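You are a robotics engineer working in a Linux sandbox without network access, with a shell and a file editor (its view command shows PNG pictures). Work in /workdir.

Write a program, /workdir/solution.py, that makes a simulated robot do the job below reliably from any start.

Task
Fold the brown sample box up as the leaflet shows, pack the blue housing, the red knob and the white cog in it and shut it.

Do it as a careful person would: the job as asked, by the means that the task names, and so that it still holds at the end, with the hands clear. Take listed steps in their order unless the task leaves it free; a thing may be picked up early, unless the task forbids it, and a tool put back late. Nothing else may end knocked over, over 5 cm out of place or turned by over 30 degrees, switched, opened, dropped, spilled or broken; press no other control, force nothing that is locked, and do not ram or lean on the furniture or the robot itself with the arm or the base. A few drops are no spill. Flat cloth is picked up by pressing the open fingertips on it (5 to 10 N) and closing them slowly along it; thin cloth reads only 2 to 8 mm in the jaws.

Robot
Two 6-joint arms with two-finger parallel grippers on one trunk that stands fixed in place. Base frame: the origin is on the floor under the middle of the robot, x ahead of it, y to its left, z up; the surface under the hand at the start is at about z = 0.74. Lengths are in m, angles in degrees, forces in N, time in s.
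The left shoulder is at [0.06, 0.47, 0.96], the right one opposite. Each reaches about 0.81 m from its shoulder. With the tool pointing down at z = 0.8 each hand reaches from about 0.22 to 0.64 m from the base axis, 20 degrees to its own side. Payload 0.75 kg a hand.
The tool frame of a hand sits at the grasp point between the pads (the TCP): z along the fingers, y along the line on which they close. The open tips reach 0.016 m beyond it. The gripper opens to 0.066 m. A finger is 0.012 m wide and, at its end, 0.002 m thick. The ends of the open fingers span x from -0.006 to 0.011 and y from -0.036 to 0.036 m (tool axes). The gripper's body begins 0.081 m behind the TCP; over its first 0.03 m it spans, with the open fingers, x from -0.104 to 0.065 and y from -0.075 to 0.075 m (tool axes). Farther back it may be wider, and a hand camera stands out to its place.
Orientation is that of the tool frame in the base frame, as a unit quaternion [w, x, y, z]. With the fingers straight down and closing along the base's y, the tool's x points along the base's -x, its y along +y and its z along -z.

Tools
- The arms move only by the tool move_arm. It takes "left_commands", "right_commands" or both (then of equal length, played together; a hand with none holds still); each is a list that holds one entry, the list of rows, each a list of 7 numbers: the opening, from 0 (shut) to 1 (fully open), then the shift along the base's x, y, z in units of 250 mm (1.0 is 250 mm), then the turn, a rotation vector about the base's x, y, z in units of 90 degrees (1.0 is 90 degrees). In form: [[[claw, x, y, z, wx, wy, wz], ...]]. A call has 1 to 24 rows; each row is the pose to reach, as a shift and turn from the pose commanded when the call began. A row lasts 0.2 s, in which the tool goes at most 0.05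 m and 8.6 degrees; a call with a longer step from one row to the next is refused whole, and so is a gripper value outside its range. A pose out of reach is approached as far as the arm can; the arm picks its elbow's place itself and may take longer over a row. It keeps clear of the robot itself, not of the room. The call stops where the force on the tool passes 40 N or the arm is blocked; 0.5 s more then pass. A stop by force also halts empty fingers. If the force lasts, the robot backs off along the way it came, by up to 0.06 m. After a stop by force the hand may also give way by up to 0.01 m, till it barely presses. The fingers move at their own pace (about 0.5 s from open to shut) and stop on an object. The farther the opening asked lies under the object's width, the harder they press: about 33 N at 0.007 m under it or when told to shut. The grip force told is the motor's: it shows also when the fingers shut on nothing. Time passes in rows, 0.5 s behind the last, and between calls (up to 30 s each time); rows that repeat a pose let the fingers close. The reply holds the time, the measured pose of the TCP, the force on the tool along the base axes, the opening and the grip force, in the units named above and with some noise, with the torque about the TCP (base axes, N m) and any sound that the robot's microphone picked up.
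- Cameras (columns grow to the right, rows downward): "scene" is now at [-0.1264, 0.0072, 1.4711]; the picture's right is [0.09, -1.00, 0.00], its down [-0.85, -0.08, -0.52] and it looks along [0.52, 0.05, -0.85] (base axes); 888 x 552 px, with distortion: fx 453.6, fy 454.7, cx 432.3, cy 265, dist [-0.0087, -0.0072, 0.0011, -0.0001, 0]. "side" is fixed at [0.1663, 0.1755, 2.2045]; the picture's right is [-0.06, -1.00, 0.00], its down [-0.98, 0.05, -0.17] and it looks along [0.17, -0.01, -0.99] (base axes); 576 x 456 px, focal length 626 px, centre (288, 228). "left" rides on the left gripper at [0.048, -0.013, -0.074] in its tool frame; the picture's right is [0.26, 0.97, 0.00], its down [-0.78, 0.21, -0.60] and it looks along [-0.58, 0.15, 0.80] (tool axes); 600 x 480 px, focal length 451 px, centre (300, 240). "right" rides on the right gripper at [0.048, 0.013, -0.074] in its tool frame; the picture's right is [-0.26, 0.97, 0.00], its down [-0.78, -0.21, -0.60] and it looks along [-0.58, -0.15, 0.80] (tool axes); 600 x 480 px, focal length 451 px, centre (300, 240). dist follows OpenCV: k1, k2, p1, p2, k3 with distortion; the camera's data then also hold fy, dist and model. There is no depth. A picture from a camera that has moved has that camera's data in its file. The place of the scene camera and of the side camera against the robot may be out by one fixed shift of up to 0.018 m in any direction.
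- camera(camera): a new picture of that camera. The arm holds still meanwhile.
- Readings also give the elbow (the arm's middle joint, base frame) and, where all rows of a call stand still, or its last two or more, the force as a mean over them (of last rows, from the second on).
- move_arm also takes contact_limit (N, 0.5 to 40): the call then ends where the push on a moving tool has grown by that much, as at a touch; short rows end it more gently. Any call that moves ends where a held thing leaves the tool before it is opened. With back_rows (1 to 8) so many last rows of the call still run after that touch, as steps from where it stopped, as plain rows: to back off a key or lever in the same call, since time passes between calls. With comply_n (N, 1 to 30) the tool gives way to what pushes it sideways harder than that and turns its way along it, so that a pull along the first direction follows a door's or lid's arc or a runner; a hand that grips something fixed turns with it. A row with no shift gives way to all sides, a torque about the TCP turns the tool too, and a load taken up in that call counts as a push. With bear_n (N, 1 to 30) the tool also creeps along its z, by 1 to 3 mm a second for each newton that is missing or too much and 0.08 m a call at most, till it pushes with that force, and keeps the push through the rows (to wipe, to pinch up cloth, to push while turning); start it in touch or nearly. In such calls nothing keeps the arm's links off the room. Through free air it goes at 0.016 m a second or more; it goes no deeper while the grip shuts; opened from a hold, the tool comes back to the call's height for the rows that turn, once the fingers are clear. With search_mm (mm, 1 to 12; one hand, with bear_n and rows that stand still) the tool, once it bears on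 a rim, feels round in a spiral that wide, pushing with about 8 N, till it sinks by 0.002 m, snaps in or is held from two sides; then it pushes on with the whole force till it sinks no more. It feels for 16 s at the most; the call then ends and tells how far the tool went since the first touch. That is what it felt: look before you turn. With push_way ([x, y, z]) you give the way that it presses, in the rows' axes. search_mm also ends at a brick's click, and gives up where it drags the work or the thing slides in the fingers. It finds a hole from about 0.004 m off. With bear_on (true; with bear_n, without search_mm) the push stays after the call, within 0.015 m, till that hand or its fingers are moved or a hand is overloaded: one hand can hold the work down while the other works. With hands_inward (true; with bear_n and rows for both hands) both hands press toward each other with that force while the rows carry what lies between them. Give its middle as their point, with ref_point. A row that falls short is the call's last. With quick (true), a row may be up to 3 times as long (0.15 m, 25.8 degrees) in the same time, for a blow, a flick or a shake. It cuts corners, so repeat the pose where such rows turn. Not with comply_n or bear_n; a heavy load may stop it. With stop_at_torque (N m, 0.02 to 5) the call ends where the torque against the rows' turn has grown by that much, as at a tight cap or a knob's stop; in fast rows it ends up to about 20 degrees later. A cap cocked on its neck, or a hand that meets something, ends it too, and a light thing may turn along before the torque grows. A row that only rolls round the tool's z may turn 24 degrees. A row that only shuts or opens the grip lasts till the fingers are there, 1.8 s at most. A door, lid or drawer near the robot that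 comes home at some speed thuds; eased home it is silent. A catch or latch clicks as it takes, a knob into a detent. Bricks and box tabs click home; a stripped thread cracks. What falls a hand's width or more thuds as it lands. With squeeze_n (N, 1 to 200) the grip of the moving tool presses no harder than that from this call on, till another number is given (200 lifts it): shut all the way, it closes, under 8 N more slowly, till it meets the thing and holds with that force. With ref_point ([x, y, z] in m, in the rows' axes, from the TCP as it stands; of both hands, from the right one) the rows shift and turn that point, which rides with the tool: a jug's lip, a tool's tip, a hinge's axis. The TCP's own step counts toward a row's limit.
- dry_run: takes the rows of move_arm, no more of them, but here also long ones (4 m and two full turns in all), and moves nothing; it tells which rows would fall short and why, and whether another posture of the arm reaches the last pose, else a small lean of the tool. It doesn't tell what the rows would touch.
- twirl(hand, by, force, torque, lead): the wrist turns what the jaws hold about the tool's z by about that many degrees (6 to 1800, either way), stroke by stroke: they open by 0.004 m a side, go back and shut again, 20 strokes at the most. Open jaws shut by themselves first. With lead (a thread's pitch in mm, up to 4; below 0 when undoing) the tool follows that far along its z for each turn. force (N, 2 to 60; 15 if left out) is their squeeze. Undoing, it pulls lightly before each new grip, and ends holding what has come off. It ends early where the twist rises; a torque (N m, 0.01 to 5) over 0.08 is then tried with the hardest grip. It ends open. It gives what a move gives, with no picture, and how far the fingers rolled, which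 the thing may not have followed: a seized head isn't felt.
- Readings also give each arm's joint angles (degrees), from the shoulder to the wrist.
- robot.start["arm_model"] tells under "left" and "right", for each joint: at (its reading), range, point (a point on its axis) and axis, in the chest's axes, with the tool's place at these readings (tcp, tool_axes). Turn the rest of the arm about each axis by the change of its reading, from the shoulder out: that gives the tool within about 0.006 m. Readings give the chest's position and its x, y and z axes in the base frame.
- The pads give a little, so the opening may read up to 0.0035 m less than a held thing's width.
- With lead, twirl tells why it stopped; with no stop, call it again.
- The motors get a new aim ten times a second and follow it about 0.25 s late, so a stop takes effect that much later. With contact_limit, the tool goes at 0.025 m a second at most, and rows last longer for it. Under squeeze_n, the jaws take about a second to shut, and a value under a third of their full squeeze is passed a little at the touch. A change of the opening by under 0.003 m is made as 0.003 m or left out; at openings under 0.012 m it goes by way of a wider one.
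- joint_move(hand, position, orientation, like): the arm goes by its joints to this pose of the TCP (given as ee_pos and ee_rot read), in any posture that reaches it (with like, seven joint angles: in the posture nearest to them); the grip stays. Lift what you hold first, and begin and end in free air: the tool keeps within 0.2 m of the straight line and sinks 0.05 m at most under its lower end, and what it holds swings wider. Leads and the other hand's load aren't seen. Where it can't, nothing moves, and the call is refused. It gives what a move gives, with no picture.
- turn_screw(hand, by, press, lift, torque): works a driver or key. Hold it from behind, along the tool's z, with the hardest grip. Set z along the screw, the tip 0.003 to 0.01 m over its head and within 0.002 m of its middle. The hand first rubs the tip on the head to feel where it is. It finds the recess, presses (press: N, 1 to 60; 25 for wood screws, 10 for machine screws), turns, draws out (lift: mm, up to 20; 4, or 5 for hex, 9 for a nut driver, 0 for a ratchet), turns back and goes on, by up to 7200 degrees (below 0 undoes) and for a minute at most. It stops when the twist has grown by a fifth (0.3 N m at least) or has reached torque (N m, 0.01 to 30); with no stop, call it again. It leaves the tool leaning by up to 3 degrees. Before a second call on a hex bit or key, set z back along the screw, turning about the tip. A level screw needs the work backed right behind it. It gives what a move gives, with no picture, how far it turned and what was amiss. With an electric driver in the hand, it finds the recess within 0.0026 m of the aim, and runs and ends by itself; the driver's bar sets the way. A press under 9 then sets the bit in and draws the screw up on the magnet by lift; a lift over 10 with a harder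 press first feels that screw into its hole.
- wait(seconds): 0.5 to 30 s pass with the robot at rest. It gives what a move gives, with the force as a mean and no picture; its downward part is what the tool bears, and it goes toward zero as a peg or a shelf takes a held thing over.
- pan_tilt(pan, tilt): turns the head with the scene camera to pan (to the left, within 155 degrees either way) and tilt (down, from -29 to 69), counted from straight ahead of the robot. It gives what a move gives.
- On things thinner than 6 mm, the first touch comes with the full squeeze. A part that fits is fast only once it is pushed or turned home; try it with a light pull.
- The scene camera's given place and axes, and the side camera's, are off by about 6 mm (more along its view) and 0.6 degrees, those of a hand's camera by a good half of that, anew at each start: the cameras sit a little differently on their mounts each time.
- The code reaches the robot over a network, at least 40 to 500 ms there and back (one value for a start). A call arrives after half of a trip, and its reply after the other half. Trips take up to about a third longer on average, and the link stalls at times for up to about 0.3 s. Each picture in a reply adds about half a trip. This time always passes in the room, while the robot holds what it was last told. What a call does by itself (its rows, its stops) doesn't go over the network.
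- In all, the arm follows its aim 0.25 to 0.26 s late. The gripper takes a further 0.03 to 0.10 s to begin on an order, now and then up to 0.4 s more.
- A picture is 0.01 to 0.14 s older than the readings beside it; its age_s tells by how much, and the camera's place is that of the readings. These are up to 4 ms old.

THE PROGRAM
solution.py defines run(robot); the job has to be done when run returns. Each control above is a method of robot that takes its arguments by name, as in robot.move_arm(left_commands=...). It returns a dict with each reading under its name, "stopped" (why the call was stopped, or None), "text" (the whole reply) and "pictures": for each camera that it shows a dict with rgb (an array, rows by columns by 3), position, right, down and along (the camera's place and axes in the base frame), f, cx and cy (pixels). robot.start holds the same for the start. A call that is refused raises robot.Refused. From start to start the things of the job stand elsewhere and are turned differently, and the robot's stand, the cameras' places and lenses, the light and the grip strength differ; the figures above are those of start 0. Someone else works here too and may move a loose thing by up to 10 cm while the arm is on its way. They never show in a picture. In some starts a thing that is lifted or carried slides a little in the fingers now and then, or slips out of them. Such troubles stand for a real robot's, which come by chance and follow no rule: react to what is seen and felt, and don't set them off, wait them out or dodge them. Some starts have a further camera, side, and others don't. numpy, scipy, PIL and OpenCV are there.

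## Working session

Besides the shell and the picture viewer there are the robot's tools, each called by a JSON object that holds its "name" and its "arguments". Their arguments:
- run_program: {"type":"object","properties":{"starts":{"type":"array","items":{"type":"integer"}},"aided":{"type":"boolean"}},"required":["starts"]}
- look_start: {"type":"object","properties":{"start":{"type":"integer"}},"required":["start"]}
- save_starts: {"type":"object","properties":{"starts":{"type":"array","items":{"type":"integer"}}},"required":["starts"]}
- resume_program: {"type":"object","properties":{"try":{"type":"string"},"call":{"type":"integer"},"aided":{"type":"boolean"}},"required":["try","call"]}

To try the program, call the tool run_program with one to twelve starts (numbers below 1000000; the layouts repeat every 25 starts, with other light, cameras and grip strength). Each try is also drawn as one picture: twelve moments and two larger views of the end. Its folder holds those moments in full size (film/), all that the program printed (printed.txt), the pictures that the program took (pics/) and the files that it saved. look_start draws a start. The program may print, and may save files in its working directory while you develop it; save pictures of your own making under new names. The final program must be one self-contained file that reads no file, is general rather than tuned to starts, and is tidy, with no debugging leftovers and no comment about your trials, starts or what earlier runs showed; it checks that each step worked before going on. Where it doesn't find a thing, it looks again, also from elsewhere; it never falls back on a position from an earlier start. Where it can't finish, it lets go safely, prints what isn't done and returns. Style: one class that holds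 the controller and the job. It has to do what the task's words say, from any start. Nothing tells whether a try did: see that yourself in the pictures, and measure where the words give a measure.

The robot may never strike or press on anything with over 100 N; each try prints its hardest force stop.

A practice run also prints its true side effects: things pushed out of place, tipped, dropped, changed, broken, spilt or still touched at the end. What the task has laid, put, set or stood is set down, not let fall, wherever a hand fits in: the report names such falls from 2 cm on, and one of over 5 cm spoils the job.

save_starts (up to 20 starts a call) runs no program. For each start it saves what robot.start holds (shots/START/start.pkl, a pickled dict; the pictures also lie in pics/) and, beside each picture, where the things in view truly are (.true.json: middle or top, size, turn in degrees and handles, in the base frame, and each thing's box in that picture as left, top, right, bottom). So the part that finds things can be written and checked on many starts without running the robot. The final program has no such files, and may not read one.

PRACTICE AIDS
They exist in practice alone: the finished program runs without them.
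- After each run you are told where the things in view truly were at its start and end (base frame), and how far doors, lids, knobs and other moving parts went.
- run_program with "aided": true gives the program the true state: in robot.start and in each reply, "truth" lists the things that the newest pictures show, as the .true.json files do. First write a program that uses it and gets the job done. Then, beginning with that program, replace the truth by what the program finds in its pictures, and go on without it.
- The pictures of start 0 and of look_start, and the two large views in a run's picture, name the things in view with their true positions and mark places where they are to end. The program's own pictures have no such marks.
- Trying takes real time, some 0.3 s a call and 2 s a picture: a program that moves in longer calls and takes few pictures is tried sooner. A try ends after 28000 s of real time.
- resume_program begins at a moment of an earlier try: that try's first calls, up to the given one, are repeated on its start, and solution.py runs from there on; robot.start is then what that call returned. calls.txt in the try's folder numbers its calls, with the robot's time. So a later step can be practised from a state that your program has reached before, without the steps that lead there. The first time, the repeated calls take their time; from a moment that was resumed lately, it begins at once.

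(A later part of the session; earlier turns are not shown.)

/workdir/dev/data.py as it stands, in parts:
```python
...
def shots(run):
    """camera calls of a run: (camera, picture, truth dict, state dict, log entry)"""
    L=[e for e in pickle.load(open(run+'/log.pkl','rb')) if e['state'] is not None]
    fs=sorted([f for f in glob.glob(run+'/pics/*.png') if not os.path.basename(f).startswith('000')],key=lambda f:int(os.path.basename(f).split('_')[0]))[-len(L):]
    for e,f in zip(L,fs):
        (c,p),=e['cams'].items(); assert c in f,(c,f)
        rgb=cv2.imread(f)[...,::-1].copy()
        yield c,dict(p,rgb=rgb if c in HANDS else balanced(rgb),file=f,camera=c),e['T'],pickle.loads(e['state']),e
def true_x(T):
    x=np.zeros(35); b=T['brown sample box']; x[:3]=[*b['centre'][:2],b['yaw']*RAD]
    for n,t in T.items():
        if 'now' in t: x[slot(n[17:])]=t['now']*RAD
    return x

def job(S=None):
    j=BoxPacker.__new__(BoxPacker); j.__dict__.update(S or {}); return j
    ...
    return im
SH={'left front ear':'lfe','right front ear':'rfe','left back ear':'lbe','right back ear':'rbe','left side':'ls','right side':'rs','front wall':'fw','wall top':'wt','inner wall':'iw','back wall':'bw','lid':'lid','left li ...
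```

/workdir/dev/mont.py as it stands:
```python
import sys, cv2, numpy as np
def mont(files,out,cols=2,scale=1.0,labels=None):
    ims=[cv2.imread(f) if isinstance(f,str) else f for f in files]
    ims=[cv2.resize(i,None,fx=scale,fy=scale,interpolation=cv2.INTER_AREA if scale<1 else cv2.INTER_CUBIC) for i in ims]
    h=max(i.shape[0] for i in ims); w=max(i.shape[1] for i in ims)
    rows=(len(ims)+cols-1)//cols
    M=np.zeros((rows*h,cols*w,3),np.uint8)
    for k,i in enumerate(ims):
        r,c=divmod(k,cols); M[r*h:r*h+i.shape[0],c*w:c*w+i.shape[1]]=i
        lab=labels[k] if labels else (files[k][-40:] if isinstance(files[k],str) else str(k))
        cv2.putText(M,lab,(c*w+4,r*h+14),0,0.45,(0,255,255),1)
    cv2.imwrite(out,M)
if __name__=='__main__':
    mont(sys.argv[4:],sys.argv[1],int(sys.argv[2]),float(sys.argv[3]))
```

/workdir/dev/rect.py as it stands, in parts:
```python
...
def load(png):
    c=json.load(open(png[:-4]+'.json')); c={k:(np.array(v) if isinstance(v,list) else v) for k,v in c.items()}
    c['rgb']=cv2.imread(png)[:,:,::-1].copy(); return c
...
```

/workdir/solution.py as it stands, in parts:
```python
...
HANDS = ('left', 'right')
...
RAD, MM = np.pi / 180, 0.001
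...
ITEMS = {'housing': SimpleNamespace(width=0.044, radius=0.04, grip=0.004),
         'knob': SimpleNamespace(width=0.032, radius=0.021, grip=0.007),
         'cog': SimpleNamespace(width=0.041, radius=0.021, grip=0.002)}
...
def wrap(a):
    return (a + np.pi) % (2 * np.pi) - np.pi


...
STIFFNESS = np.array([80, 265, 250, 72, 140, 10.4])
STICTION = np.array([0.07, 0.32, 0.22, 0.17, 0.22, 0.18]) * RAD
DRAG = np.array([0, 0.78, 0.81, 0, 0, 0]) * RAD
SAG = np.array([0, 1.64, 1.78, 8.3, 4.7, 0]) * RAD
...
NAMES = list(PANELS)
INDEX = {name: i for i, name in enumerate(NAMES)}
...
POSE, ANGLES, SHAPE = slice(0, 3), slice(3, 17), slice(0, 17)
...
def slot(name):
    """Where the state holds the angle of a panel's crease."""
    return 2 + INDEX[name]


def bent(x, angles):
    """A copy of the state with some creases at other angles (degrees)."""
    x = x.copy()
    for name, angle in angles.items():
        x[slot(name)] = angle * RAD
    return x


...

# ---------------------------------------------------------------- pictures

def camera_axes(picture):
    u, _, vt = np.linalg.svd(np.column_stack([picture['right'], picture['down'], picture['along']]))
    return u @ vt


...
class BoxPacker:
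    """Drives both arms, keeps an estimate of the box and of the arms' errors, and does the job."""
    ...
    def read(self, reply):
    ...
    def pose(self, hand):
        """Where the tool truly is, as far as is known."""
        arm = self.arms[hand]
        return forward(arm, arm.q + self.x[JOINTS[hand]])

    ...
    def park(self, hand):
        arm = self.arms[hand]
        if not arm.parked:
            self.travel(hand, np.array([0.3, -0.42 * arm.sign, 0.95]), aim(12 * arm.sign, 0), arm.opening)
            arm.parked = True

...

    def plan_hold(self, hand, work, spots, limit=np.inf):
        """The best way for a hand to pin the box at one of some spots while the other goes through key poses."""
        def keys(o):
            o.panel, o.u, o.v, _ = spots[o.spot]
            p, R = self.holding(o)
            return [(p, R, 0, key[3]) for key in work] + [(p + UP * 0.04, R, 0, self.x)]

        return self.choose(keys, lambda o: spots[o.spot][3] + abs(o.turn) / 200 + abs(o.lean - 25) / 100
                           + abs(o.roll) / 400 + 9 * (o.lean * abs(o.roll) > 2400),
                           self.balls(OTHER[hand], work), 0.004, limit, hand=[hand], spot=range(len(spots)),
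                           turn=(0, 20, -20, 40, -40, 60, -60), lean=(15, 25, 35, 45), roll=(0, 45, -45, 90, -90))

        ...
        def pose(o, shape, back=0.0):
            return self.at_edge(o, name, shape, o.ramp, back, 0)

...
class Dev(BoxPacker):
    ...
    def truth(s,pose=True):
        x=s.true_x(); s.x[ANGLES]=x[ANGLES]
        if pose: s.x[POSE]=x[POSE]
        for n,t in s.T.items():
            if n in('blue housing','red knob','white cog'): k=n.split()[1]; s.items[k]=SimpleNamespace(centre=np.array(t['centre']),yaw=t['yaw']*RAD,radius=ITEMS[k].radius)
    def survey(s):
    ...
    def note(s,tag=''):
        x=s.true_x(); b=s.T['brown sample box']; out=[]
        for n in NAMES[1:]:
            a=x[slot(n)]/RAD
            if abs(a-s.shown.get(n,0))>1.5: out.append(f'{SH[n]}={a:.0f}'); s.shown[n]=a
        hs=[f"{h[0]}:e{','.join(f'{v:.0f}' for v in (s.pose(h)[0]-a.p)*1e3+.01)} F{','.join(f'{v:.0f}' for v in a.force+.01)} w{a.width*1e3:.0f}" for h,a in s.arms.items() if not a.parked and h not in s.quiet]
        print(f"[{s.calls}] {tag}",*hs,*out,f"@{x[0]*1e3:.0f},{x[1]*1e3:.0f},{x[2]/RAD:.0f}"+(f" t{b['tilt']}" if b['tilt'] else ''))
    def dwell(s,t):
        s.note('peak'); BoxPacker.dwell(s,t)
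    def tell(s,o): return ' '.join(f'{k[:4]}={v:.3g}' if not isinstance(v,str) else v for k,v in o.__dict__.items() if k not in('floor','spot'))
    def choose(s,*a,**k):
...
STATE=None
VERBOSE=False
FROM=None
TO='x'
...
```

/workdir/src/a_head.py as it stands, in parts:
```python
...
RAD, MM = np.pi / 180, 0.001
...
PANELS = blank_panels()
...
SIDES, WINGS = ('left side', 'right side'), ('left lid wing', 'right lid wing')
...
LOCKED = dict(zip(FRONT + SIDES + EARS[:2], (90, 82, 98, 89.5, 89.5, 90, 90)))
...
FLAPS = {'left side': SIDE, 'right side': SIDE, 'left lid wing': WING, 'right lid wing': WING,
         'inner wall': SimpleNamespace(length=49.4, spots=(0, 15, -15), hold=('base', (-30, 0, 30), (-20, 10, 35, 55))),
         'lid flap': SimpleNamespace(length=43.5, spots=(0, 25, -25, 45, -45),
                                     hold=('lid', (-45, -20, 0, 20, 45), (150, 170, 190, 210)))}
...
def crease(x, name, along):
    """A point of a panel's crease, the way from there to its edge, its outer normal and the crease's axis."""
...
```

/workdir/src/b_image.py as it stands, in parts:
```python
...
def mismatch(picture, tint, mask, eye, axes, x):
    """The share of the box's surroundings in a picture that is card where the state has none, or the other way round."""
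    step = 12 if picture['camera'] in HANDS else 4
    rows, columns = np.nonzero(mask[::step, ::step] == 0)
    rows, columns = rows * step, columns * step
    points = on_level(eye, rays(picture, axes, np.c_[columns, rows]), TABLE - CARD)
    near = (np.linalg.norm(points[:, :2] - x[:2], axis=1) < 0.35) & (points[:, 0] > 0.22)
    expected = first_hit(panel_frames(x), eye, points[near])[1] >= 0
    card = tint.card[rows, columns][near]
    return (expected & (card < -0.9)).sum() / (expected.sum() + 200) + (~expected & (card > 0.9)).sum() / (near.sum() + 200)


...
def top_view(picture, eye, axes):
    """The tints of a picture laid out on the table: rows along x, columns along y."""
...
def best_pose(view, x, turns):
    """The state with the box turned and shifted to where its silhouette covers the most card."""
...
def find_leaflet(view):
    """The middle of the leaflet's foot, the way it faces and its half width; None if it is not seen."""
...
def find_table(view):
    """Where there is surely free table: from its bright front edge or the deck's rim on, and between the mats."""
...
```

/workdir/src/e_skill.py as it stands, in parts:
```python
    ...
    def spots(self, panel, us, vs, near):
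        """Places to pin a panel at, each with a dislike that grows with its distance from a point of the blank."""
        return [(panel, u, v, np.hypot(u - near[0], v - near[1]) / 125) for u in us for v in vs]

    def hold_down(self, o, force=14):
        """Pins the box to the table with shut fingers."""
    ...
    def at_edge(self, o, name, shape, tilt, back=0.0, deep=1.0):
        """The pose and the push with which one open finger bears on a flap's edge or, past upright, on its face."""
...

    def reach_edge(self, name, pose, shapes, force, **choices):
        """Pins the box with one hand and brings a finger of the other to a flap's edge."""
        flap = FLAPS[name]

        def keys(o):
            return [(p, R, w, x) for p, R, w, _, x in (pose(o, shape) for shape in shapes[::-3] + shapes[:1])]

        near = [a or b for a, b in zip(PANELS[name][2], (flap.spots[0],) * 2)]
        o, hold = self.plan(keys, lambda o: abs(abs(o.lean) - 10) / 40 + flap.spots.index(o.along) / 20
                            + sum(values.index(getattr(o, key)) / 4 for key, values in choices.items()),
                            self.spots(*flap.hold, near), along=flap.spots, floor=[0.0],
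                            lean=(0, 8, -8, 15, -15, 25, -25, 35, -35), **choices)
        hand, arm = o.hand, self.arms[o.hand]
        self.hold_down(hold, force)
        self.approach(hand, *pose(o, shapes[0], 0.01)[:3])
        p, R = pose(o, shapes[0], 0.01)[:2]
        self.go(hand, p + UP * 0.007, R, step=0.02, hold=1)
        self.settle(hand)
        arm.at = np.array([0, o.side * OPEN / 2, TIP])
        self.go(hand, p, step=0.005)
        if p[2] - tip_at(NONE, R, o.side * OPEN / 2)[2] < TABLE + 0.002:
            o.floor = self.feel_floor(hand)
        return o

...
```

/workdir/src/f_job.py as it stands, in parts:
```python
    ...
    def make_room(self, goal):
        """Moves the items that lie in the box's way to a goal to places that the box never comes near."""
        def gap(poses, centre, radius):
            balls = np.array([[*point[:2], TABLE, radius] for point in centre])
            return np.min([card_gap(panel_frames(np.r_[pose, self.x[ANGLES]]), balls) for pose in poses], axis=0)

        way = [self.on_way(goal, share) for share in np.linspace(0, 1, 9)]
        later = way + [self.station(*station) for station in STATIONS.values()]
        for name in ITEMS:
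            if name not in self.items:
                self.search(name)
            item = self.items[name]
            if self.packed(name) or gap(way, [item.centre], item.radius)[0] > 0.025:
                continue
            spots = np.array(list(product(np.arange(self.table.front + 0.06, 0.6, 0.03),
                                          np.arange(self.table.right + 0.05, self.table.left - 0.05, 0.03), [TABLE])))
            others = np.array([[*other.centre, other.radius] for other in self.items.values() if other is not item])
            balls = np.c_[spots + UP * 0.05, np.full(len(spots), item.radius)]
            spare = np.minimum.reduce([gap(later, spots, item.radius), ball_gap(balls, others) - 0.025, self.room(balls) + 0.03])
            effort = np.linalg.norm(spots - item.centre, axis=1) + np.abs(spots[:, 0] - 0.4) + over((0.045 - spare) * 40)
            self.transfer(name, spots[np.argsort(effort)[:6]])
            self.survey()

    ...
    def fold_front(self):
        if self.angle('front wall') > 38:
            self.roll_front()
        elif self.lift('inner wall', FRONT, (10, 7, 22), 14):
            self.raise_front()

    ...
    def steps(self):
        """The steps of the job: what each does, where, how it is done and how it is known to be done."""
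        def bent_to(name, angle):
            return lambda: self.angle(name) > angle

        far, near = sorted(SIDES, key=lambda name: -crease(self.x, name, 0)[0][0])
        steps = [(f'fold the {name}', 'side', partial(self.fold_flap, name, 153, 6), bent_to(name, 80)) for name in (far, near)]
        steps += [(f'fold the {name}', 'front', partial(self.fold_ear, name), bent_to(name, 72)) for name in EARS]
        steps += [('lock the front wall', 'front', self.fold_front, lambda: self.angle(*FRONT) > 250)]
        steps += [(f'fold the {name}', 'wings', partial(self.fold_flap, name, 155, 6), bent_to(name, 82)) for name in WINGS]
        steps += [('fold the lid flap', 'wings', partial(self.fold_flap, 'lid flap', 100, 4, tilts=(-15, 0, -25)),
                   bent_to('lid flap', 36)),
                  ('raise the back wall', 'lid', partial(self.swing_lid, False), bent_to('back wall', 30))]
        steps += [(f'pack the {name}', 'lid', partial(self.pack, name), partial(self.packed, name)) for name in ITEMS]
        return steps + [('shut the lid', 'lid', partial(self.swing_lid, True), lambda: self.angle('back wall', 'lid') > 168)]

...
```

```bash
cd /workdir && cat >> src/f_job.py <<'E'

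    def run(self):
        todo = [('find the box', None, None, None)]
        try:
            self.prepare()
            todo = self.steps()
            while todo and self.achieve(*todo[0][1:]):
                self.mark(todo[0][0])
                todo.pop(0)
        except (RuntimeError, self.robot.Refused) as trouble:
            print(f'Giving up: {trouble}.')
            self.give_up()
        print('Not done: ' + ', '.join(step[0] for step in todo) + '.' if todo else 'The box is folded, packed and shut.')

    def give_up(self):
        try:
            self.recover()
            for hand in HANDS:
                self.park(hand)
        except (RuntimeError, self.robot.Refused) as trouble:
            print(f'The hands could not be taken away: {trouble}.')


def run(robot):
    BoxPacker(robot).run()
E
cat > src/dev.py <<'E'

import pickle, base64, time, traceback
np.set_printoptions(suppress=True,linewidth=200,precision=2)
SH={'left front ear':'lfe','right front ear':'rfe','left back ear':'lbe','right back ear':'rbe','left side':'ls','right side':'rs','front wall':'fw','wall top':'wt','inner wall':'iw','back wall':'bw','lid':'lid','left lid wing':'lw','right lid wing':'rw','lid flap':'fl'}
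FULL={'housing':'blue housing','knob':'red knob','cog':'white cog'}
def say(*a): print(*a,file=open('notes.txt','a'))
class Tap:
    def __init__(s,r,job): s.r,s.job,s.start,s.Refused=r,job,r.start,r.Refused
    def __getattr__(s,n):
        def f(**kw):
            r=getattr(s.r,n)(**kw); s.job.tap(n,r); return r
        return f
class Stop(Exception): pass
class Dev(BoxPacker):
    def __init__(s,robot,state=None):
        s.T={}; s.calls=0; s.log=[]; s.shown={}; s.step=0; s.wrong=0; s.tap('start',robot.start); s.calls=0
        if state: s.__dict__.update(pickle.loads(base64.b64decode(state))); s.robot=Tap(robot,s); s.log=[]
        else: BoxPacker.__init__(s,Tap(robot,s))
    def tap(s,n,r):
        s.calls+=1
        if r.get('stopped') and n!='start': say('   STOP',n,r['stopped'][:90])
        for t in r.get('truth') or []: s.T[t['name']]=t
        for l in r.get('text','').split('\n'):
            if any(k in l for k in('click','thud','sound','crack')) and n!='start': say('   SOUND',l[:150])
        s.log.append({k:v for k,v in r.items() if k!='pictures'}|{'call':s.calls,'cams':{c:{k:v for k,v in p.items() if k!='rgb'} for c,p in r.get('pictures',{}).items()},'T':dict(s.T),
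          'state':pickle.dumps({k:v for k,v in s.__dict__.items() if k in('x','spread','arms','items','leaflet','table','expected')}) if n=='camera' else None})
    def true_x(s):
        x=np.zeros(17); b=s.T.get('brown sample box')
        if b: x[:3]=[*b['centre'][:2],b['yaw']*RAD]
        for n,t in s.T.items():
            if 'now' in t and n[17:] in INDEX: x[slot(n[17:])]=t['now']*RAD
        return x
    def errs(s):
        d=s.x[SHAPE]-s.true_x()
        return f"err {d[0]*1e3:.0f},{d[1]*1e3:.0f},{wrap(d[2])/RAD:.1f} "+' '.join(f'{SH[n]}{d[slot(n)]/RAD:+.0f}' for n in NAMES[1:] if abs(d[slot(n)])>4*RAD)+f' w{s.wrong:.2f}'
    def note(s,tag=''):
        b=s.T.get('brown sample box'); x=s.true_x() if b else s.x; out=[]
        for n in NAMES[1:]:
            a=x[slot(n)]/RAD
            if abs(a-s.shown.get(n,0))>1.5: out.append(f'{SH[n]}={a:.0f}'); s.shown[n]=a
        hs=[f"{h[0]}:e{','.join(f'{v:.0f}' for v in (s.pose(h)[0]-a.p)*1e3+.01)} F{','.join(f'{v:.0f}' for v in a.force+.01)} w{a.width*1e3:.0f}" for h,a in s.arms.items() if not a.parked]
        say(f"[{s.calls}] {tag}",*hs,*out,f"@{x[0]*1e3:.0f},{x[1]*1e3:.0f},{x[2]/RAD:.0f}"+(f" t{b['tilt']}" if b and b['tilt'] else ''),s.errs() if b and tag in('survey','look') else '')
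    def dwell(s,t):
        s.note('peak'); BoxPacker.dwell(s,t)
    def look(s,p,*a,**k):
        ok=BoxPacker.look(s,p,*a,**k)
        if p['camera'] in HANDS and (not ok or s.wrong>.08 or VERBOSE): s.note('look')
        return ok
    def sight_item(s,n,p):
        it=BoxPacker.sight_item(s,n,p); t=s.T.get(FULL[n])
        if t and (not it or np.linalg.norm((it.centre-t['centre'])[:2])>.012): say('   item',n,p['camera'],it and ((it.centre-t['centre'])[:2]*1e3).round(),np.array(t['centre']))
        return it
    def tell(s,o): return ' '.join(f'{k[:4]}={v:.3g}' if not isinstance(v,str) else v for k,v in o.__dict__.items() if k not in('floor','spot'))
    def choose(s,*a,**k):
        o=BoxPacker.choose(s,*a,**k)
        if o and sys._getframe(1).f_code.co_name not in('plan_hold','plan','<listcomp>') and (VERBOSE or o.cost>2.5): say('   ',sys._getframe(1).f_code.co_name,s.tell(o))
        return o
    def plan(s,*a,**k):
        o,h=BoxPacker.plan(s,*a,**k)
        if VERBOSE or o.cost+h.cost>4: say('   ',sys._getframe(2).f_code.co_name,s.tell(o),'|',s.tell(h))
        return o,h
    def recover(s):
        s.note('TROUBLE '+str(sys.exc_info()[1])[:80]+str([(f.name,f.lineno) for f in traceback.extract_tb(sys.exc_info()[2])][-4:-1])); BoxPacker.recover(s)
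    def prepare(s):
        if not STATE: BoxPacker.prepare(s); say('   ',s.table,s.leaflet); s.mark('prepared')
    def steps(s): return BoxPacker.steps(s)[max(s.step-1,0):]
    def achieve(s,station,work,done):
        n=[0]
        def w():
            n[0]+=1
            if n[0]>TRIES: raise Stop('tries')
            work()
        return BoxPacker.achieve(s,station,w,done)
    def mark(s,tag):
        s.step+=1; say(f'== {s.step} [{s.calls}] {tag}'); pickle.dump({k:v for k,v in s.__dict__.items() if k not in('robot','log')},open(f'state_{s.step}.pkl','wb'))
        if s.step>=TO: raise Stop('end')
import sys
def run(robot):
    j=Dev(robot,STATE)
    try: j.run()
    except Stop as e: print('stop',e,'step',j.step)
    except Exception as e: print(repr(e)[:300],[(f.name,f.lineno) for f in traceback.extract_tb(e.__traceback__)][-4:]); j.note('fail')
    pickle.dump(j.log,open('log.pkl','wb'))
E
cat > build.py <<'E'
import sys,base64,glob,pickle,re,os
"""build.py final | TO [run FROM]   (run like 063_start4; steps are numbered, 1=prepared ... 16=shut)"""
src=''.join(open(f).read() for f in sorted(glob.glob('src/[a-f]_*.py')))
if sys.argv[1]=='final':
    open('solution.py','w').write(''.join(l for l in src.splitlines(True) if not re.search(r'self\.(note|mark)\(|# dev',l))); sys.exit()
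state=None
if len(sys.argv)>3:
    f=glob.glob(f'runs/{sys.argv[2]}*/state_{sys.argv[3]}.pkl')[0]; raw=open(f,'rb').read(); state=base64.b64encode(raw).decode()
    print(f,'call',pickle.loads(raw)['calls'])
open('solution.py','w').write(src+open('src/dev.py').read()+f'\nSTATE={state!r}\nVERBOSE={bool(os.environ.get("V"))}\nTO={sys.argv[1]}\nTRIES={os.environ.get("TRIES",4)}\n')
E
cat > dev/fake.py <<'E'
"""kinematic stand-in for the robot: checks that the code runs and shows what the planner picks"""
import sys,pickle,numpy as np,os,glob,time
from scipy.spatial.transform import Rotation as Ro
exec(open('/workdir/dev/data.py').read()); tx=true_x
exec(open('/workdir/src/dev.py').read()); STATE=None; VERBOSE=bool(os.environ.get('V')); TO=99; TRIES=4
say=print
class Fake:
    class Refused(Exception): pass
    def __init__(s,n):
        s.start=pickle.load(open('/workdir/shots/4/start.pkl','rb')); s.s=dict(s.start); s.s.pop('pictures'); s.rows=0
    def move_arm(s,**k):
        for h in HANDS:
            if h+'_commands' in k:
                rows=np.array(k[h+'_commands'][0]); s.rows+=len(rows); d=np.diff(np.vstack([np.zeros(7),rows]),axis=0)
                assert np.linalg.norm(d[:,1:4],axis=1).max()<=.2001 and len(rows)<=24
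                r=rows[-1]; s.s[h+'_ee_pos']=list(s.s[h+'_ee_pos']+r[1:4]*.25); q=s.s[h+'_ee_rot']
                q=(Ro.from_rotvec(r[4:]*np.pi/2)*Ro.from_quat([*q[1:],q[0]])).as_quat(); s.s[h+'_ee_rot']=[q[3],*q[:3]]; s.s[h+'_gripper_width']=max(r[0]*.066,.011)
        return dict(s.s,text='',stopped=None)
    def joint_move(s,hand,position,orientation,like): s.s[hand+'_ee_pos']=position; s.s[hand+'_ee_rot']=orientation; return dict(s.s,text='',stopped=None)
    def wait(s,**k): return dict(s.s,text='',stopped=None)
    pan_tilt=wait
STICTION*=0; DRAG*=0; SAG*=0; STIFFNESS=STIFFNESS*1e6
class Off(Dev):
    def look(s,*a,**k): return True
    def picture(s,c): return None
    def note(s,t=''): t.startswith('TROUBLE') and print(t)
    def mark(s,t): s.step+=1; VERBOSE and print('==',t)
    def sight_item(s,n,p): return s.items[n]
    def search(s,n): pass
    def survey(s,*a):
        for h in HANDS: s.park(h)
        e=s.expected
        if len(e)==3 and 'front wall' in e and e['front wall'][0]==40: s.x=bent(s.x,LOCKED)
        else: s.x=bent(s.x,{n:v[1] for n,v in e.items()})
        s.expected={}
    def transfer(s,n,spots):
        c=s.items[n].centre.copy(); Dev.transfer(s,n,spots); len(spots)>1 and print('    moved',n,c[:2].round(2),s.items[n].centre[:2].round(2))
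    def slide_box(s,n,g): Dev.slide_box(s,n,g); s.slides+=1
    def prepare(s):
        r=glob.glob(f'/workdir/runs/{"027" if s.n==4 else "062"}_start{s.n}')[0]; c,p,T,S,e=next(shots(r)); s.slides=0
        s.x[:3]=tx(T)[:3]; v=top_view(p,np.array(p['position']),camera_axes(p)); d=best_pose(v,np.r_[.5,0,s.x[2:]],[0])[:2]-s.x[:2]
        v=top_view(p,np.array(p['position'])-[*d,0],camera_axes(p)); s.table,s.leaflet=find_table(v),find_leaflet(v)
        for n in ITEMS: t=T[FULL[n]]; s.items[n]=SimpleNamespace(centre=np.array(t['centre']),yaw=t['yaw']*RAD,radius=ITEMS[n].radius)
        print('START',s.n,s.x[:2].round(2),round(s.x[2]/RAD),'front %.2f right %.2f'%(s.table.front,s.table.right),'leaf',s.leaflet[0][:2].round(2))
def make(n):
    j=Off(Fake(n)); j.n=n; return j
if __name__=='__main__':
  for n in sys.argv[1:]:
    j=make(int(n)); t=time.time()
    try: j.run()
    except Stop as e: print('stop',j.step)
    print('   slides',j.slides,'rows',j.robot.r.rows*.2,f'cpu {time.time()-t:.0f}')
E
python3 dev/fake.py 4 0
```

```text
START 4 [ 0.44 -0.02] -2 front 0.24 right -0.57 leaf [ 0.67 -0.05]
    prise right side=1 alon=-65 lean=-35 ramp=-7 cost=3.52 | left turn=0 lean=25 roll=0 base u=30 v=20 cost=0.687
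    moved knob [ 0.52 -0.27] [ 0.42 -0.4 ]
    moved cog [ 0.3  -0.22] [ 0.3 -0.4]
The box is folded, packed and shut.
   slides 4 rows 639.4000000000001 cpu 47
START 0 [0.43 0.01] 21 front 0.20 right -0.52 leaf [ 0.63 -0.03]
    moved knob [ 0.35 -0.31] [ 0.38 -0.41]
    moved cog [ 0.51 -0.24] [ 0.5  -0.41]
    slide_box left alon=40 side=1 lean=40 shar=0.7 cost=2.6
The box is folded, packed and shut.
   slides 5 rows 648.8000000000001 cpu 49
```

```bash
cd /workdir && export OMP_NUM_THREADS=1 OPENBLAS_NUM_THREADS=1; (python3 dev/fake.py 1 2 3 5 6 7 > /tmp/a.txt 2>&1 &  python3 dev/fake.py 8 9 10 11 12 > /tmp/b.txt 2>&1; wait); cat /tmp/a.txt /tmp/b.txt | grep -v "folded, packed"
```

```text
START 1 [ 0.46 -0.08] -2 front 0.24 right -0.57 leaf [0.64 0.05]
    prise right side=1 alon=-65 lean=-35 ramp=-7 cost=3.33 | left turn=0 lean=25 roll=0 base u=-30 v=60 cost=1.23
    sweep right side=1 alon=-65 lean=-35 ramp=-7 tilt=0 cost=3.03 | left turn=0 lean=25 roll=0 base u=-30 v=60 cost=1.23
    moved knob [ 0.3  -0.28] [ 0.39 -0.4 ]
    moved housing [0.41 0.35] [0.39 0.44]
   slides 4 rows 638.8000000000001 cpu 51
START 2 [0.38 0.04] 155 front 0.24 right -0.58 leaf [0.67 0.01]
    moved cog [ 0.48 -0.19] [ 0.42 -0.41]
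    slide_box right alon=40 side=1 lean=-30 shar=0.7 cost=3.27
   slides 5 rows 644.0 cpu 80
START 3 [ 0.3  -0.08] -33 front 0.21 right -0.58 leaf [0.6 0.1]
    moved knob [ 0.35 -0.31] [ 0.39 -0.41]
    moved cog [ 0.43 -0.3 ] [ 0.51 -0.41]
   slides 4 rows 639.6 cpu 79
START 5 [0.34 0.17] 177 front 0.20 right -0.52 leaf [0.6  0.18]
    moved cog [ 0.48 -0.26] [ 0.41 -0.41]
    moved knob [ 0.26 -0.32] [ 0.29 -0.41]
   slides 4 rows 653.6 cpu 56
START 6 [0.42 0.19] 116 front 0.20 right -0.52 leaf [0.68 0.1 ]
    sweep right side=1 alon=65 lean=-35 ramp=-14 tilt=0 cost=7.2 | left turn=0 lean=15 roll=0 base u=-30 v=-60 cost=0.647
    moved knob [ 0.55 -0.07] [ 0.59 -0.11]
    moved cog [ 0.28 -0.31] [ 0.38 -0.41]
   slides 4 rows 656.2 cpu 55
START 7 [0.37 0.08] 16 front 0.20 right -0.47 leaf [0.61 0.26]
    moved cog [ 0.31 -0.19] [ 0.38 -0.42]
    moved knob [ 0.38 -0.24] [ 0.5  -0.42]
   slides 5 rows 654.2 cpu 47
START 8 [ 0.34 -0.05] 21 front 0.20 right -0.57 leaf [0.58 0.14]
    moved knob [ 0.43 -0.31] [ 0.47 -0.4 ]
    moved housing [0.43 0.36] [0.41 0.44]
   slides 4 rows 633.8000000000001 cpu 56
START 9 [0.37 0.1 ] -142 front 0.20 right -0.53 leaf [0.65 0.11]
    moved cog [ 0.52 -0.27] [ 0.38 -0.42]
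   slides 4 rows 639.6 cpu 65
START 10 [ 0.41 -0.12] 8 front 0.24 right -0.59 leaf [0.66 0.14]
    moved cog [ 0.31 -0.32] [ 0.39 -0.42]
    moved housing [0.33 0.33] [0.39 0.42]
    transfer right turn=0 spin=40 lean=40 cost=3.43
   slides 4 rows 639.2 cpu 52
START 11 [ 0.3  -0.03] 18 front 0.20 right -0.58 leaf [0.59 0.12]
    moved housing [0.38 0.38] [0.41 0.46]
   slides 4 rows 624.6 cpu 51
START 12 [0.4  0.04] -33 front 0.24 right -0.53 leaf [0.64 0.11]
    moved knob [ 0.5  -0.28] [ 0.42 -0.42]
    moved cog [ 0.4  -0.23] [ 0.54 -0.36]
   slides 4 rows 641.4000000000001 cpu 47
```

```bash
cd /workdir && cat > dev/ed.py <<'E'
def sub(path,pairs):
    path='/workdir/src/'+path; s=open(path).read()
    for a,b in pairs:
        assert a in s,(path,a[:60])
        s=s.replace(a,b)
    open(path,'w').write(s)
def cut(path,start,end,new):
    path='/workdir/src/'+path; s=open(path).read(); i=s.index(start); j=s.index(end,i) if end else len(s)
    open(path,'w').write(s[:i]+new+s[j:])
E
python3 - <<'E'
exec(open('/workdir/dev/ed.py').read())
cut('e_skill.py','    def reach_edge','        hand, arm = o.hand, self.arms[o.hand]\n        self.hold_down(hold, force)','''    def plan_edge(self, name, pose, shapes, **choices):
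        flap = FLAPS[name]
        flat = bent(self.x, {name: 0})
        overhang = {along: 6 * (c + way * flap.length * MM)[0].__lt__(self.table.front + 0.012)
                    for along in flap.spots for c, way, _, _ in [crease(flat, name, along)]}

        def keys(o):
            return [(p, R, w, x) for p, R, w, _, x in (pose(o, shape) for shape in shapes[::-3] + shapes[:1])]

        def dislike(o):
            return (abs(abs(o.lean) - 10) / 40 + flap.spots.index(o.along) / 20 + overhang[o.along]
                    + sum(values.index(getattr(o, key)) / 4 for key, values in choices.items()))

        near = [a or b for a, b in zip(PANELS[name][2], (flap.spots[0],) * 2)]
        return self.plan(keys, dislike, self.spots(*flap.hold, near), along=flap.spots, floor=[0.0],
                         lean=(0, 8, -8, 15, -15, 25, -25, 35, -35), **choices)

    def reach_edge(self, name, pose, shapes, force, **choices):
        """Pins the box with one hand and brings a finger of the other to a flap's edge."""
        o, hold = self.plan_edge(name, pose, shapes, **choices)
''')
sub('e_skill.py',[("""        flat = bent(self.x, {name: 0})
        overhang = {along: 6 * (c + way * flap.length * MM)[0].__lt__(self.table.front + 0.012)
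                    for along in flap.spots for c, way, _, _ in [crease(flat, name, along)]}
""","""        edges = {along: crease(bent(self.x, {name: 0}), name, along) for along in flap.spots}
        overhang = {along: (c + way * flap.length * MM)[0] < self.table.front + 0.01 for along, (c, way, *_) in edges.items()}
"""),("/ 20 + overhang[o.along]","/ 20 + 6 * overhang[o.along]")])
sub('f_job.py',[("""        far, near = sorted(SIDES, key=lambda name: -crease(self.x, name, 0)[0][0])
        steps = [(f'fold the {name}', 'side', partial(self.fold_flap, name, 153, 6), bent_to(name, 80)) for name in (far, near)]
""","""        def effort(name):
            shapes = self.path([name], [153])
            return sum(o.cost for o in self.plan_edge(name, lambda o, shape: self.at_edge(o, name, shape, 0), shapes))

        steps = [(f'fold the {name}', 'side', partial(self.fold_flap, name, 153, 6), bent_to(name, 80))
                 for name in sorted(SIDES, key=effort)]
"""),("np.abs(spots[:, 0] - 0.4)","1.5 * np.abs(spots[:, 0] - 0.4)")])
s=open('/workdir/src/dev.py').read()
s=s.replace("    def steps(s): return BoxPacker.steps(s)[max(s.step-1,0):]","""    def steps(s):
        L=BoxPacker.steps(s)
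        if s.step==2: return L
        return L[max(s.step-1,0):]""").replace("        n=[0]\n","        n=[0]\n        if s.step==2 and STATE and done(): s.step-=1\n")
open('/workdir/src/dev.py','w').write(s)
E
export OMP_NUM_THREADS=1 OPENBLAS_NUM_THREADS=1; (python3 dev/fake.py 1 6 > /tmp/a.txt 2>&1 &  python3 dev/fake.py 12 4 > /tmp/b.txt 2>&1; wait); cat /tmp/a.txt /tmp/b.txt | grep -v "folded, packed"
```

```text
START 1 [ 0.46 -0.08] -2 front 0.24 right -0.57 leaf [0.64 0.05]
    moved knob [ 0.3  -0.28] [ 0.39 -0.4 ]
    moved housing [0.41 0.35] [0.39 0.44]
   slides 4 rows 637.0 cpu 77
START 6 [0.42 0.19] 116 front 0.20 right -0.52 leaf [0.68 0.1 ]
    effort right side=1 alon=65 lean=-35 cost=7.2 | left turn=0 lean=15 roll=0 base u=-30 v=-60 cost=0.647
    moved knob [ 0.55 -0.07] [ 0.59 -0.11]
    moved cog [ 0.28 -0.31] [ 0.38 -0.41]
   slides 4 rows 654.2 cpu 69
START 12 [0.4  0.04] -33 front 0.24 right -0.53 leaf [0.64 0.11]
    moved knob [ 0.5  -0.28] [ 0.42 -0.42]
    moved cog [ 0.4  -0.23] [ 0.33 -0.48]
   slides 4 rows 640.8000000000001 cpu 64
START 4 [ 0.44 -0.02] -2 front 0.24 right -0.57 leaf [ 0.67 -0.05]
    moved knob [ 0.52 -0.27] [ 0.42 -0.4 ]
    moved cog [ 0.3  -0.22] [ 0.39 -0.52]
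   slides 4 rows 640.0 cpu 59
```

```bash
cd /workdir && python3 - <<'E'
exec(open('/workdir/dev/ed.py').read())
sub('f_job.py',[("np.arange(self.table.right + 0.05, self.table.left - 0.05, 0.03)","np.arange(max(self.table.right + 0.05, -0.48), 0.5, 0.03)")])
E
python3 build.py 99
```

```text
(no output)
```

{"name": "run_program", "arguments": {"starts": [0,2,3], "aided": true}}

```text
start 0: the program ran to its end; ended at 197 s after 129 calls; force stops 0; side effects: none; picture: runs/063_start0/film.png
truly, at the start (base frame, m): brown sample box middle [0.43, 0.012, 0.741], turned 21.0 degrees; blue housing middle [0.398, 0.533, 0.75], turned 168.0 degrees; brown sample box inside top [0.429, 0.014, 0.743], turned 21.0 degrees; red knob middle [0.351, -0.314, 0.75], turned -62.0 degrees; white cog middle [0.512, -0.243, 0.75], turned -19.0 degrees; brown sample box left front ear middle [0.358, -0.13, 0.741], turned to -0.0 degrees (shut 90.0, open 0.0); brown sample box lid middle [0.354, 0.21, 0.741], turned to 0.0 degrees (shut 90.0, open 0.0); brown sample box back wall middle [0.391, 0.113, 0.741], turned to -0.0 degrees (shut 90.0, open 0.0); brown sample box left lid wing middle [0.252, 0.174, 0.741], turned to 0.0 degrees (shut 90.0, open 0.0); brown sample box left back ear middle [0.281, 0.07, 0.741], turned to 0.0 degrees (shut 90.0, open 0.0); brown sample box inner wall middle [0.49, -0.144, 0.741], turned to -0.0 degrees (shut 90.0, open 0.0); brown sample box wall top middle [0.479, -0.117, 0.741], turned to -0.0 degrees (shut 90.0, open 0.0); brown sample box front wall middle [0.469, -0.089, 0.741], turned to -0.0 degrees (shut 90.0, open 0.0); brown sample box lid flap middle [0.318, 0.301, 0.741], turned to 0.0 degrees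 (shut 90.0, open 0.0); brown sample box right lid wing middle [0.453, 0.251, 0.741], turned to 0.0 degrees (shut 90.0, open 0.0); brown sample box left side middle [0.319, -0.03, 0.741], turned to 0.0 degrees (shut 90.0, open 0.0)
truly, at the end (base frame, m): brown sample box middle [0.421, -0.009, 0.742], turned 34.0 degrees; blue housing middle [0.398, 0.533, 0.75], turned 168.0 degrees; brown sample box inside top [0.42, -0.008, 0.743], turned 34.0 degrees; red knob middle [0.351, -0.314, 0.75], turned -62.0 degrees; white cog middle [0.512, -0.243, 0.75], turned -19.0 degrees; spacer tube middle [0.275, -0.707, 0.828], turned -90.0 degrees; brown sample box lid flap middle [0.246, 0.247, 0.742], turned to 0.0 degrees (shut 90.0, open 0.0); trimmed frame middle [0.467, -0.676, 0.815], turned 179.0 degrees; brown sample box right lid wing middle [0.389, 0.229, 0.742], turned to 0.0 degrees (shut 90.0, open 0.0); spacer tube middle [0.275, -0.767, 0.828], turned -90.0 degrees; trimmed frame middle [0.451, -0.744, 0.815], turned -1.0 degrees; brown sample box lid middle [0.302, 0.165, 0.741], turned to -0.0 degrees (shut 90.0, open 0.0); peg board middle [0.275, -0.737, 0.76], turned -90.0 degrees; brown sample box left front ear middle [0.384, -0.165, 0.742], turned to 0.0 degrees (shut 90.0, open 0.0); brown sample box right back ear middle [0.458, 0.146, 0.742], turned to 0.0 degrees (shut 90.0, open 0.0); brown sample box left lid wing middle [0.211, 0.107, 0.742], turned to 0.0 degrees (shut 90.0, open 0.0)
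truly, parts that move: brown sample box left front ear turns from 90 (shut) to 0 (open) degrees: -0 at the start, -0 to -0 on the way, 0 at the end; brown sample box lid turns from 90 (shut) to 0 (open) degrees: 0 at the start, 0 to 0 on the way, -0 at the end; brown sample box back wall turns from 90 (shut) to 0 (open) degrees: -0 at the start, -0 to -0 on the way, 0 at the end; brown sample box left lid wing turns from 90 (shut) to 0 (open) degrees: 0 at the start, 0 to 0 on the way, 0 at the end; brown sample box left back ear turns from 90 (shut) to 0 (open) degrees: 0 at the start, 0 to 0 on the way, 0 at the end; brown sample box inner wall turns from 90 (shut) to 0 (open) degrees: -0 at the start, -0 to -0 on the way, -0 at the end; brown sample box wall top turns from 90 (shut) to 0 (open) degrees: -0 at the start, -0 to -0 on the way, -0 at the end; brown sample box front wall turns from 90 (shut) to 0 (open) degrees: -0 at the start, -0 to -0 on the way, 0 at the end
Trying again: the left hand was stopped: stopped in row 1 (left hand): the arm was blocked (hand on something outside); the commanded pose is now the measured one.
Trying again: the left hand was stopped: stopped in row 6 (left hand): the arm was blocked (hand on something outside); the commanded pose is now the measured one.
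Trying again: the left hand was stopped: stopped in row 6 (left hand): the arm was blocked (hand on something outside); the commanded pose is now the measured one.
stop tries step 1

start 2: the program ran to its end; ended at 973 s after 537 calls; force stops 4, the hardest at 40 N; side effects: none; picture: runs/063_start2/film.png
truly, at the start (base frame, m): brown sample box middle [0.385, 0.042, 0.741], turned 155.0 degrees; blue housing middle [0.336, 0.352, 0.75], turned -116.0 degrees; brown sample box inside top [0.385, 0.041, 0.743], turned 155.0 degrees; red knob middle [0.58, -0.291, 0.75], turned 176.0 degrees; white cog middle [0.477, -0.19, 0.75], turned 164.0 degrees; brown sample box left lid wing middle [0.393, -0.198, 0.741], turned to 0.0 degrees (shut 90.0, open 0.0); brown sample box left back ear middle [0.448, -0.105, 0.741], turned to 0.0 degrees (shut 90.0, open 0.0); brown sample box lid middle [0.297, -0.15, 0.741], turned to -0.0 degrees (shut 90.0, open 0.0); brown sample box right front ear middle [0.323, 0.189, 0.741], turned to -0.0 degrees (shut 90.0, open 0.0); brown sample box front wall middle [0.431, 0.141, 0.741], turned to -0.0 degrees (shut 90.0, open 0.0); brown sample box wall top middle [0.443, 0.168, 0.741], turned to -0.0 degrees (shut 90.0, open 0.0); brown sample box back wall middle [0.34, -0.056, 0.741], turned to -0.0 degrees (shut 90.0, open 0.0); brown sample box inner wall middle [0.455, 0.194, 0.741], turned to -0.0 degrees (shut 90.0, open 0.0); brown sample box lid flap middle [0.256, -0.239, 0.741], turned to 0.0 degrees (shut 90.0, open 0.0); brown sample box right side middle [0.278, 0.092, 0.741], turned to -0.0 degrees (shut 90.0, open 0.0); brown sample box left side middle [0.493, -0.007, 0.741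], turned to -0.0 degrees (shut 90.0, open 0.0)
truly, at the end (base frame, m): brown sample box middle [0.357, 0.006, 0.741], turned -178.0 degrees; blue housing middle [0.336, 0.352, 0.75], turned -116.0 degrees; brown sample box inside top [0.357, 0.004, 0.743], turned -178.0 degrees; red knob middle [0.505, -0.387, 0.75], turned 167.0 degrees; white cog middle [0.394, -0.417, 0.75], turned 141.0 degrees; brown sample box lid flap middle [0.37, -0.304, 0.742], turned to 0.0 degrees (shut 90.0, open 0.0); brown sample box right lid wing middle [0.259, -0.213, 0.742], turned to 0.0 degrees (shut 90.0, open 0.0); spacer tube middle [0.325, -0.757, 0.828], turned -90.0 degrees; brown sample box lid middle [0.366, -0.206, 0.742], turned to -0.5 degrees (shut 90.0, open 0.0); brown sample box left lid wing middle [0.473, -0.204, 0.742], turned to 0.4 degrees (shut 90.0, open 0.0); brown sample box wall top middle [0.352, 0.123, 0.785], turned to 12.7 degrees (shut 90.0, open 0.0); brown sample box inner wall middle [0.352, 0.108, 0.808], turned to 66.7 degrees (shut 90.0, open 0.0); trimmed frame middle [0.517, -0.726, 0.815], turned 179.0 degrees; spacer tube middle [0.325, -0.817, 0.828], turned -90.0 degrees; brown sample box front wall middle [0.352, 0.104, 0.762], turned to 49.7 degrees (shut 90.0, open 0.0); peg board middle [0.325, -0.787, 0.76], turned -90.0 degrees
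truly, parts that move: brown sample box left lid wing turns from 90 (shut) to 0 (open) degrees: 0 at the start, 0 to 0.5 on the way, 0.4 at the end; brown sample box left back ear turns from 90 (shut) to 0 (open) degrees: 0 at the start, -27.8 to 144.5 on the way, 84.7 at the end; brown sample box lid turns from 90 (shut) to 0 (open) degrees: -0 at the start, -0.5 to 0.4 on the way, -0.5 at the end; brown sample box right front ear turns from 90 (shut) to 0 (open) degrees: -0 at the start, -27.9 to 143.5 on the way, 84.9 at the end; brown sample box front wall turns from 90 (shut) to 0 (open) degrees: -0 at the start, -0 to 91.2 on the way, 49.7 at the end; brown sample box wall top turns from 90 (shut) to 0 (open) degrees: -0 at the start, -0.1 to 30.9 on the way, 12.7 at the end; brown sample box back wall turns from 90 (shut) to 0 (open) degrees: -0 at the start, -0.2 to 16.2 on the way, 0.4 at the end; brown sample box inner wall turns from 90 (shut) to 0 (open) degrees: -0 at the start, -0 to 118.1 on the way, 66.7 at the end
Trying again: the right hand was stopped: stopped in row 5 (right hand): the held thing left the tool; the commanded pose is now the measured one.
Trying again: the left hand was stopped: stopped in row 8 (left hand): the force on the tool passed its limit at 40 N (the readings are from after the stop); the commanded pose is now the measured one.
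Trying again: the left hand was stopped: out of reach.
Trying again: the right hand was stopped: out of reach.
Trying again: the left hand was stopped: stopped in row 3 (left hand): the force on the tool passed its limit at 40 N (the readings are from after the stop); the commanded pose is now the measured one.
Trying again: the left hand was stopped: stopped in row 3 (left hand): the force on the tool passed its limit at 40 N (the readings are from after the stop); the commanded pose is now the measured one.
Trying again: the left hand was stopped: stopped in row 3 (left hand): the force on the tool passed its limit at 40 N (the readings are from after the stop); the commanded pose is now the measured one.
stop tries step 7

start 3: the program ran to its end; ended at 317 s after 161 calls; force stops 4, the hardest at 40 N; side effects: none; picture: runs/063_start3/film.png
truly, at the start (base frame, m): brown sample box middle [0.305, -0.075, 0.741], turned -33.0 degrees; blue housing middle [0.459, 0.439, 0.75], turned -24.0 degrees; brown sample box inside top [0.306, -0.073, 0.743], turned -33.0 degrees; red knob middle [0.349, -0.314, 0.75], turned 30.0 degrees; white cog middle [0.429, -0.303, 0.75], turned 20.0 degrees; brown sample box back wall middle [0.364, 0.017, 0.741], turned to -0.0 degrees (shut 90.0, open 0.0); brown sample box left back ear middle [0.264, 0.08, 0.741], turned to 0.0 degrees (shut 90.0, open 0.0); brown sample box lid middle [0.419, 0.103, 0.741], turned to 0.0 degrees (shut 90.0, open 0.0); brown sample box left lid wing middle [0.33, 0.164, 0.741], turned to 0.0 degrees (shut 90.0, open 0.0); brown sample box left side middle [0.206, -0.011, 0.741], turned to 0.0 degrees (shut 90.0, open 0.0); brown sample box lid flap middle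 [0.472, 0.186, 0.741], turned to 0.0 degrees (shut 90.0, open 0.0); brown sample box right front ear middle [0.347, -0.229, 0.741], turned to -0.0 degrees (shut 90.0, open 0.0); brown sample box right lid wing middle [0.511, 0.048, 0.741], turned to 0.0 degrees (shut 90.0, open 0.0); brown sample box right back ear middle [0.463, -0.048, 0.741], turned to 0.0 degrees (shut 90.0, open 0.0); brown sample box right side middle [0.405, -0.138, 0.741], turned to 0.0 degrees (shut 90.0, open 0.0); brown sample box front wall middle [0.247, -0.166, 0.741], turned to -0.0 degrees (shut 90.0, open 0.0)
truly, at the end (base frame, m): brown sample box middle [0.321, -0.138, 0.742], turned -65.0 degrees; blue housing middle [0.459, 0.439, 0.75], turned -24.0 degrees; brown sample box inside top [0.323, -0.137, 0.743], turned -65.0 degrees; red knob middle [0.39, -0.415, 0.75], turned 12.0 degrees; white cog middle [0.429, -0.303, 0.75], turned 20.0 degrees; brown sample box right front ear middle [0.273, -0.29, 0.742], turned to 0.7 degrees (shut 90.0, open 0.0); brown sample box right side middle [0.371, -0.245, 0.742], turned to 0.1 degrees (shut 90.0, open 0.0); trimmed frame middle [0.417, -0.726, 0.815], turned 179.0 degrees; spacer tube middle [0.225, -0.757, 0.828], turned -90.0 degrees; brown sample box wall top middle [0.196, -0.196, 0.742], turned to 0.0 degrees (shut 90.0, open 0.0); brown sample box front wall middle [0.223, -0.183, 0.742], turned to 0.5 degrees (shut 90.0, open 0.0); brown sample box inner wall middle [0.169, -0.208, 0.742], turned to 0.0 degrees (shut 90.0, open 0.0); brown sample box right back ear middle [0.468, -0.199, 0.742], turned to 0.0 degrees (shut 90.0, open 0.0); trimmed frame middle [0.401, -0.794, 0.815], turned -1.0 degrees; spacer tube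 middle [0.225, -0.817, 0.828], turned -90.0 degrees; peg board middle [0.225, -0.787, 0.76], turned -90.0 degrees
truly, parts that move: brown sample box back wall turns from 90 (shut) to 0 (open) degrees: -0 at the start, -0.1 to -0 on the way, 0 at the end; brown sample box left back ear turns from 90 (shut) to 0 (open) degrees: 0 at the start, 0 to 0 on the way, 0 at the end; brown sample box lid turns from 90 (shut) to 0 (open) degrees: 0 at the start, 0 to 0 on the way, -0 at the end; brown sample box left lid wing turns from 90 (shut) to 0 (open) degrees: 0 at the start, 0 to 0 on the way, 0 at the end; brown sample box left side turns from 90 (shut) to 0 (open) degrees: 0 at the start, 0 to 36.7 on the way, 17.3 at the end; brown sample box lid flap turns from 90 (shut) to 0 (open) degrees: 0 at the start, 0 to 0 on the way, 0 at the end; brown sample box right front ear turns from 90 (shut) to 0 (open) degrees: -0 at the start, -0 to 0.7 on the way, 0.7 at the end; brown sample box right lid wing turns from 90 (shut) to 0 (open) degrees: 0 at the start, 0 to 0 on the way, 0 at the end
Trying again: the left hand was stopped: stopped in row 13 (left hand): the force on the tool passed its limit at 40 N (the readings are from after the stop); the commanded pose is now the measured one.
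Trying again: the left hand was stopped: stopped in row 12 (left hand): the force on the tool passed its limit at 40 N (the readings are from after the stop); the commanded pose is now the measured one.
Trying again: the left hand was stopped: stopped in row 16 (left hand): the force on the tool passed its limit at 40 N (the readings are from after the stop); the commanded pose is now the measured one.
Trying again: the left hand was stopped: stopped in row 9 (left hand): the force on the tool passed its limit at 40 N (the readings are from after the stop); the commanded pose is now the measured one.
stop tries step 1
```

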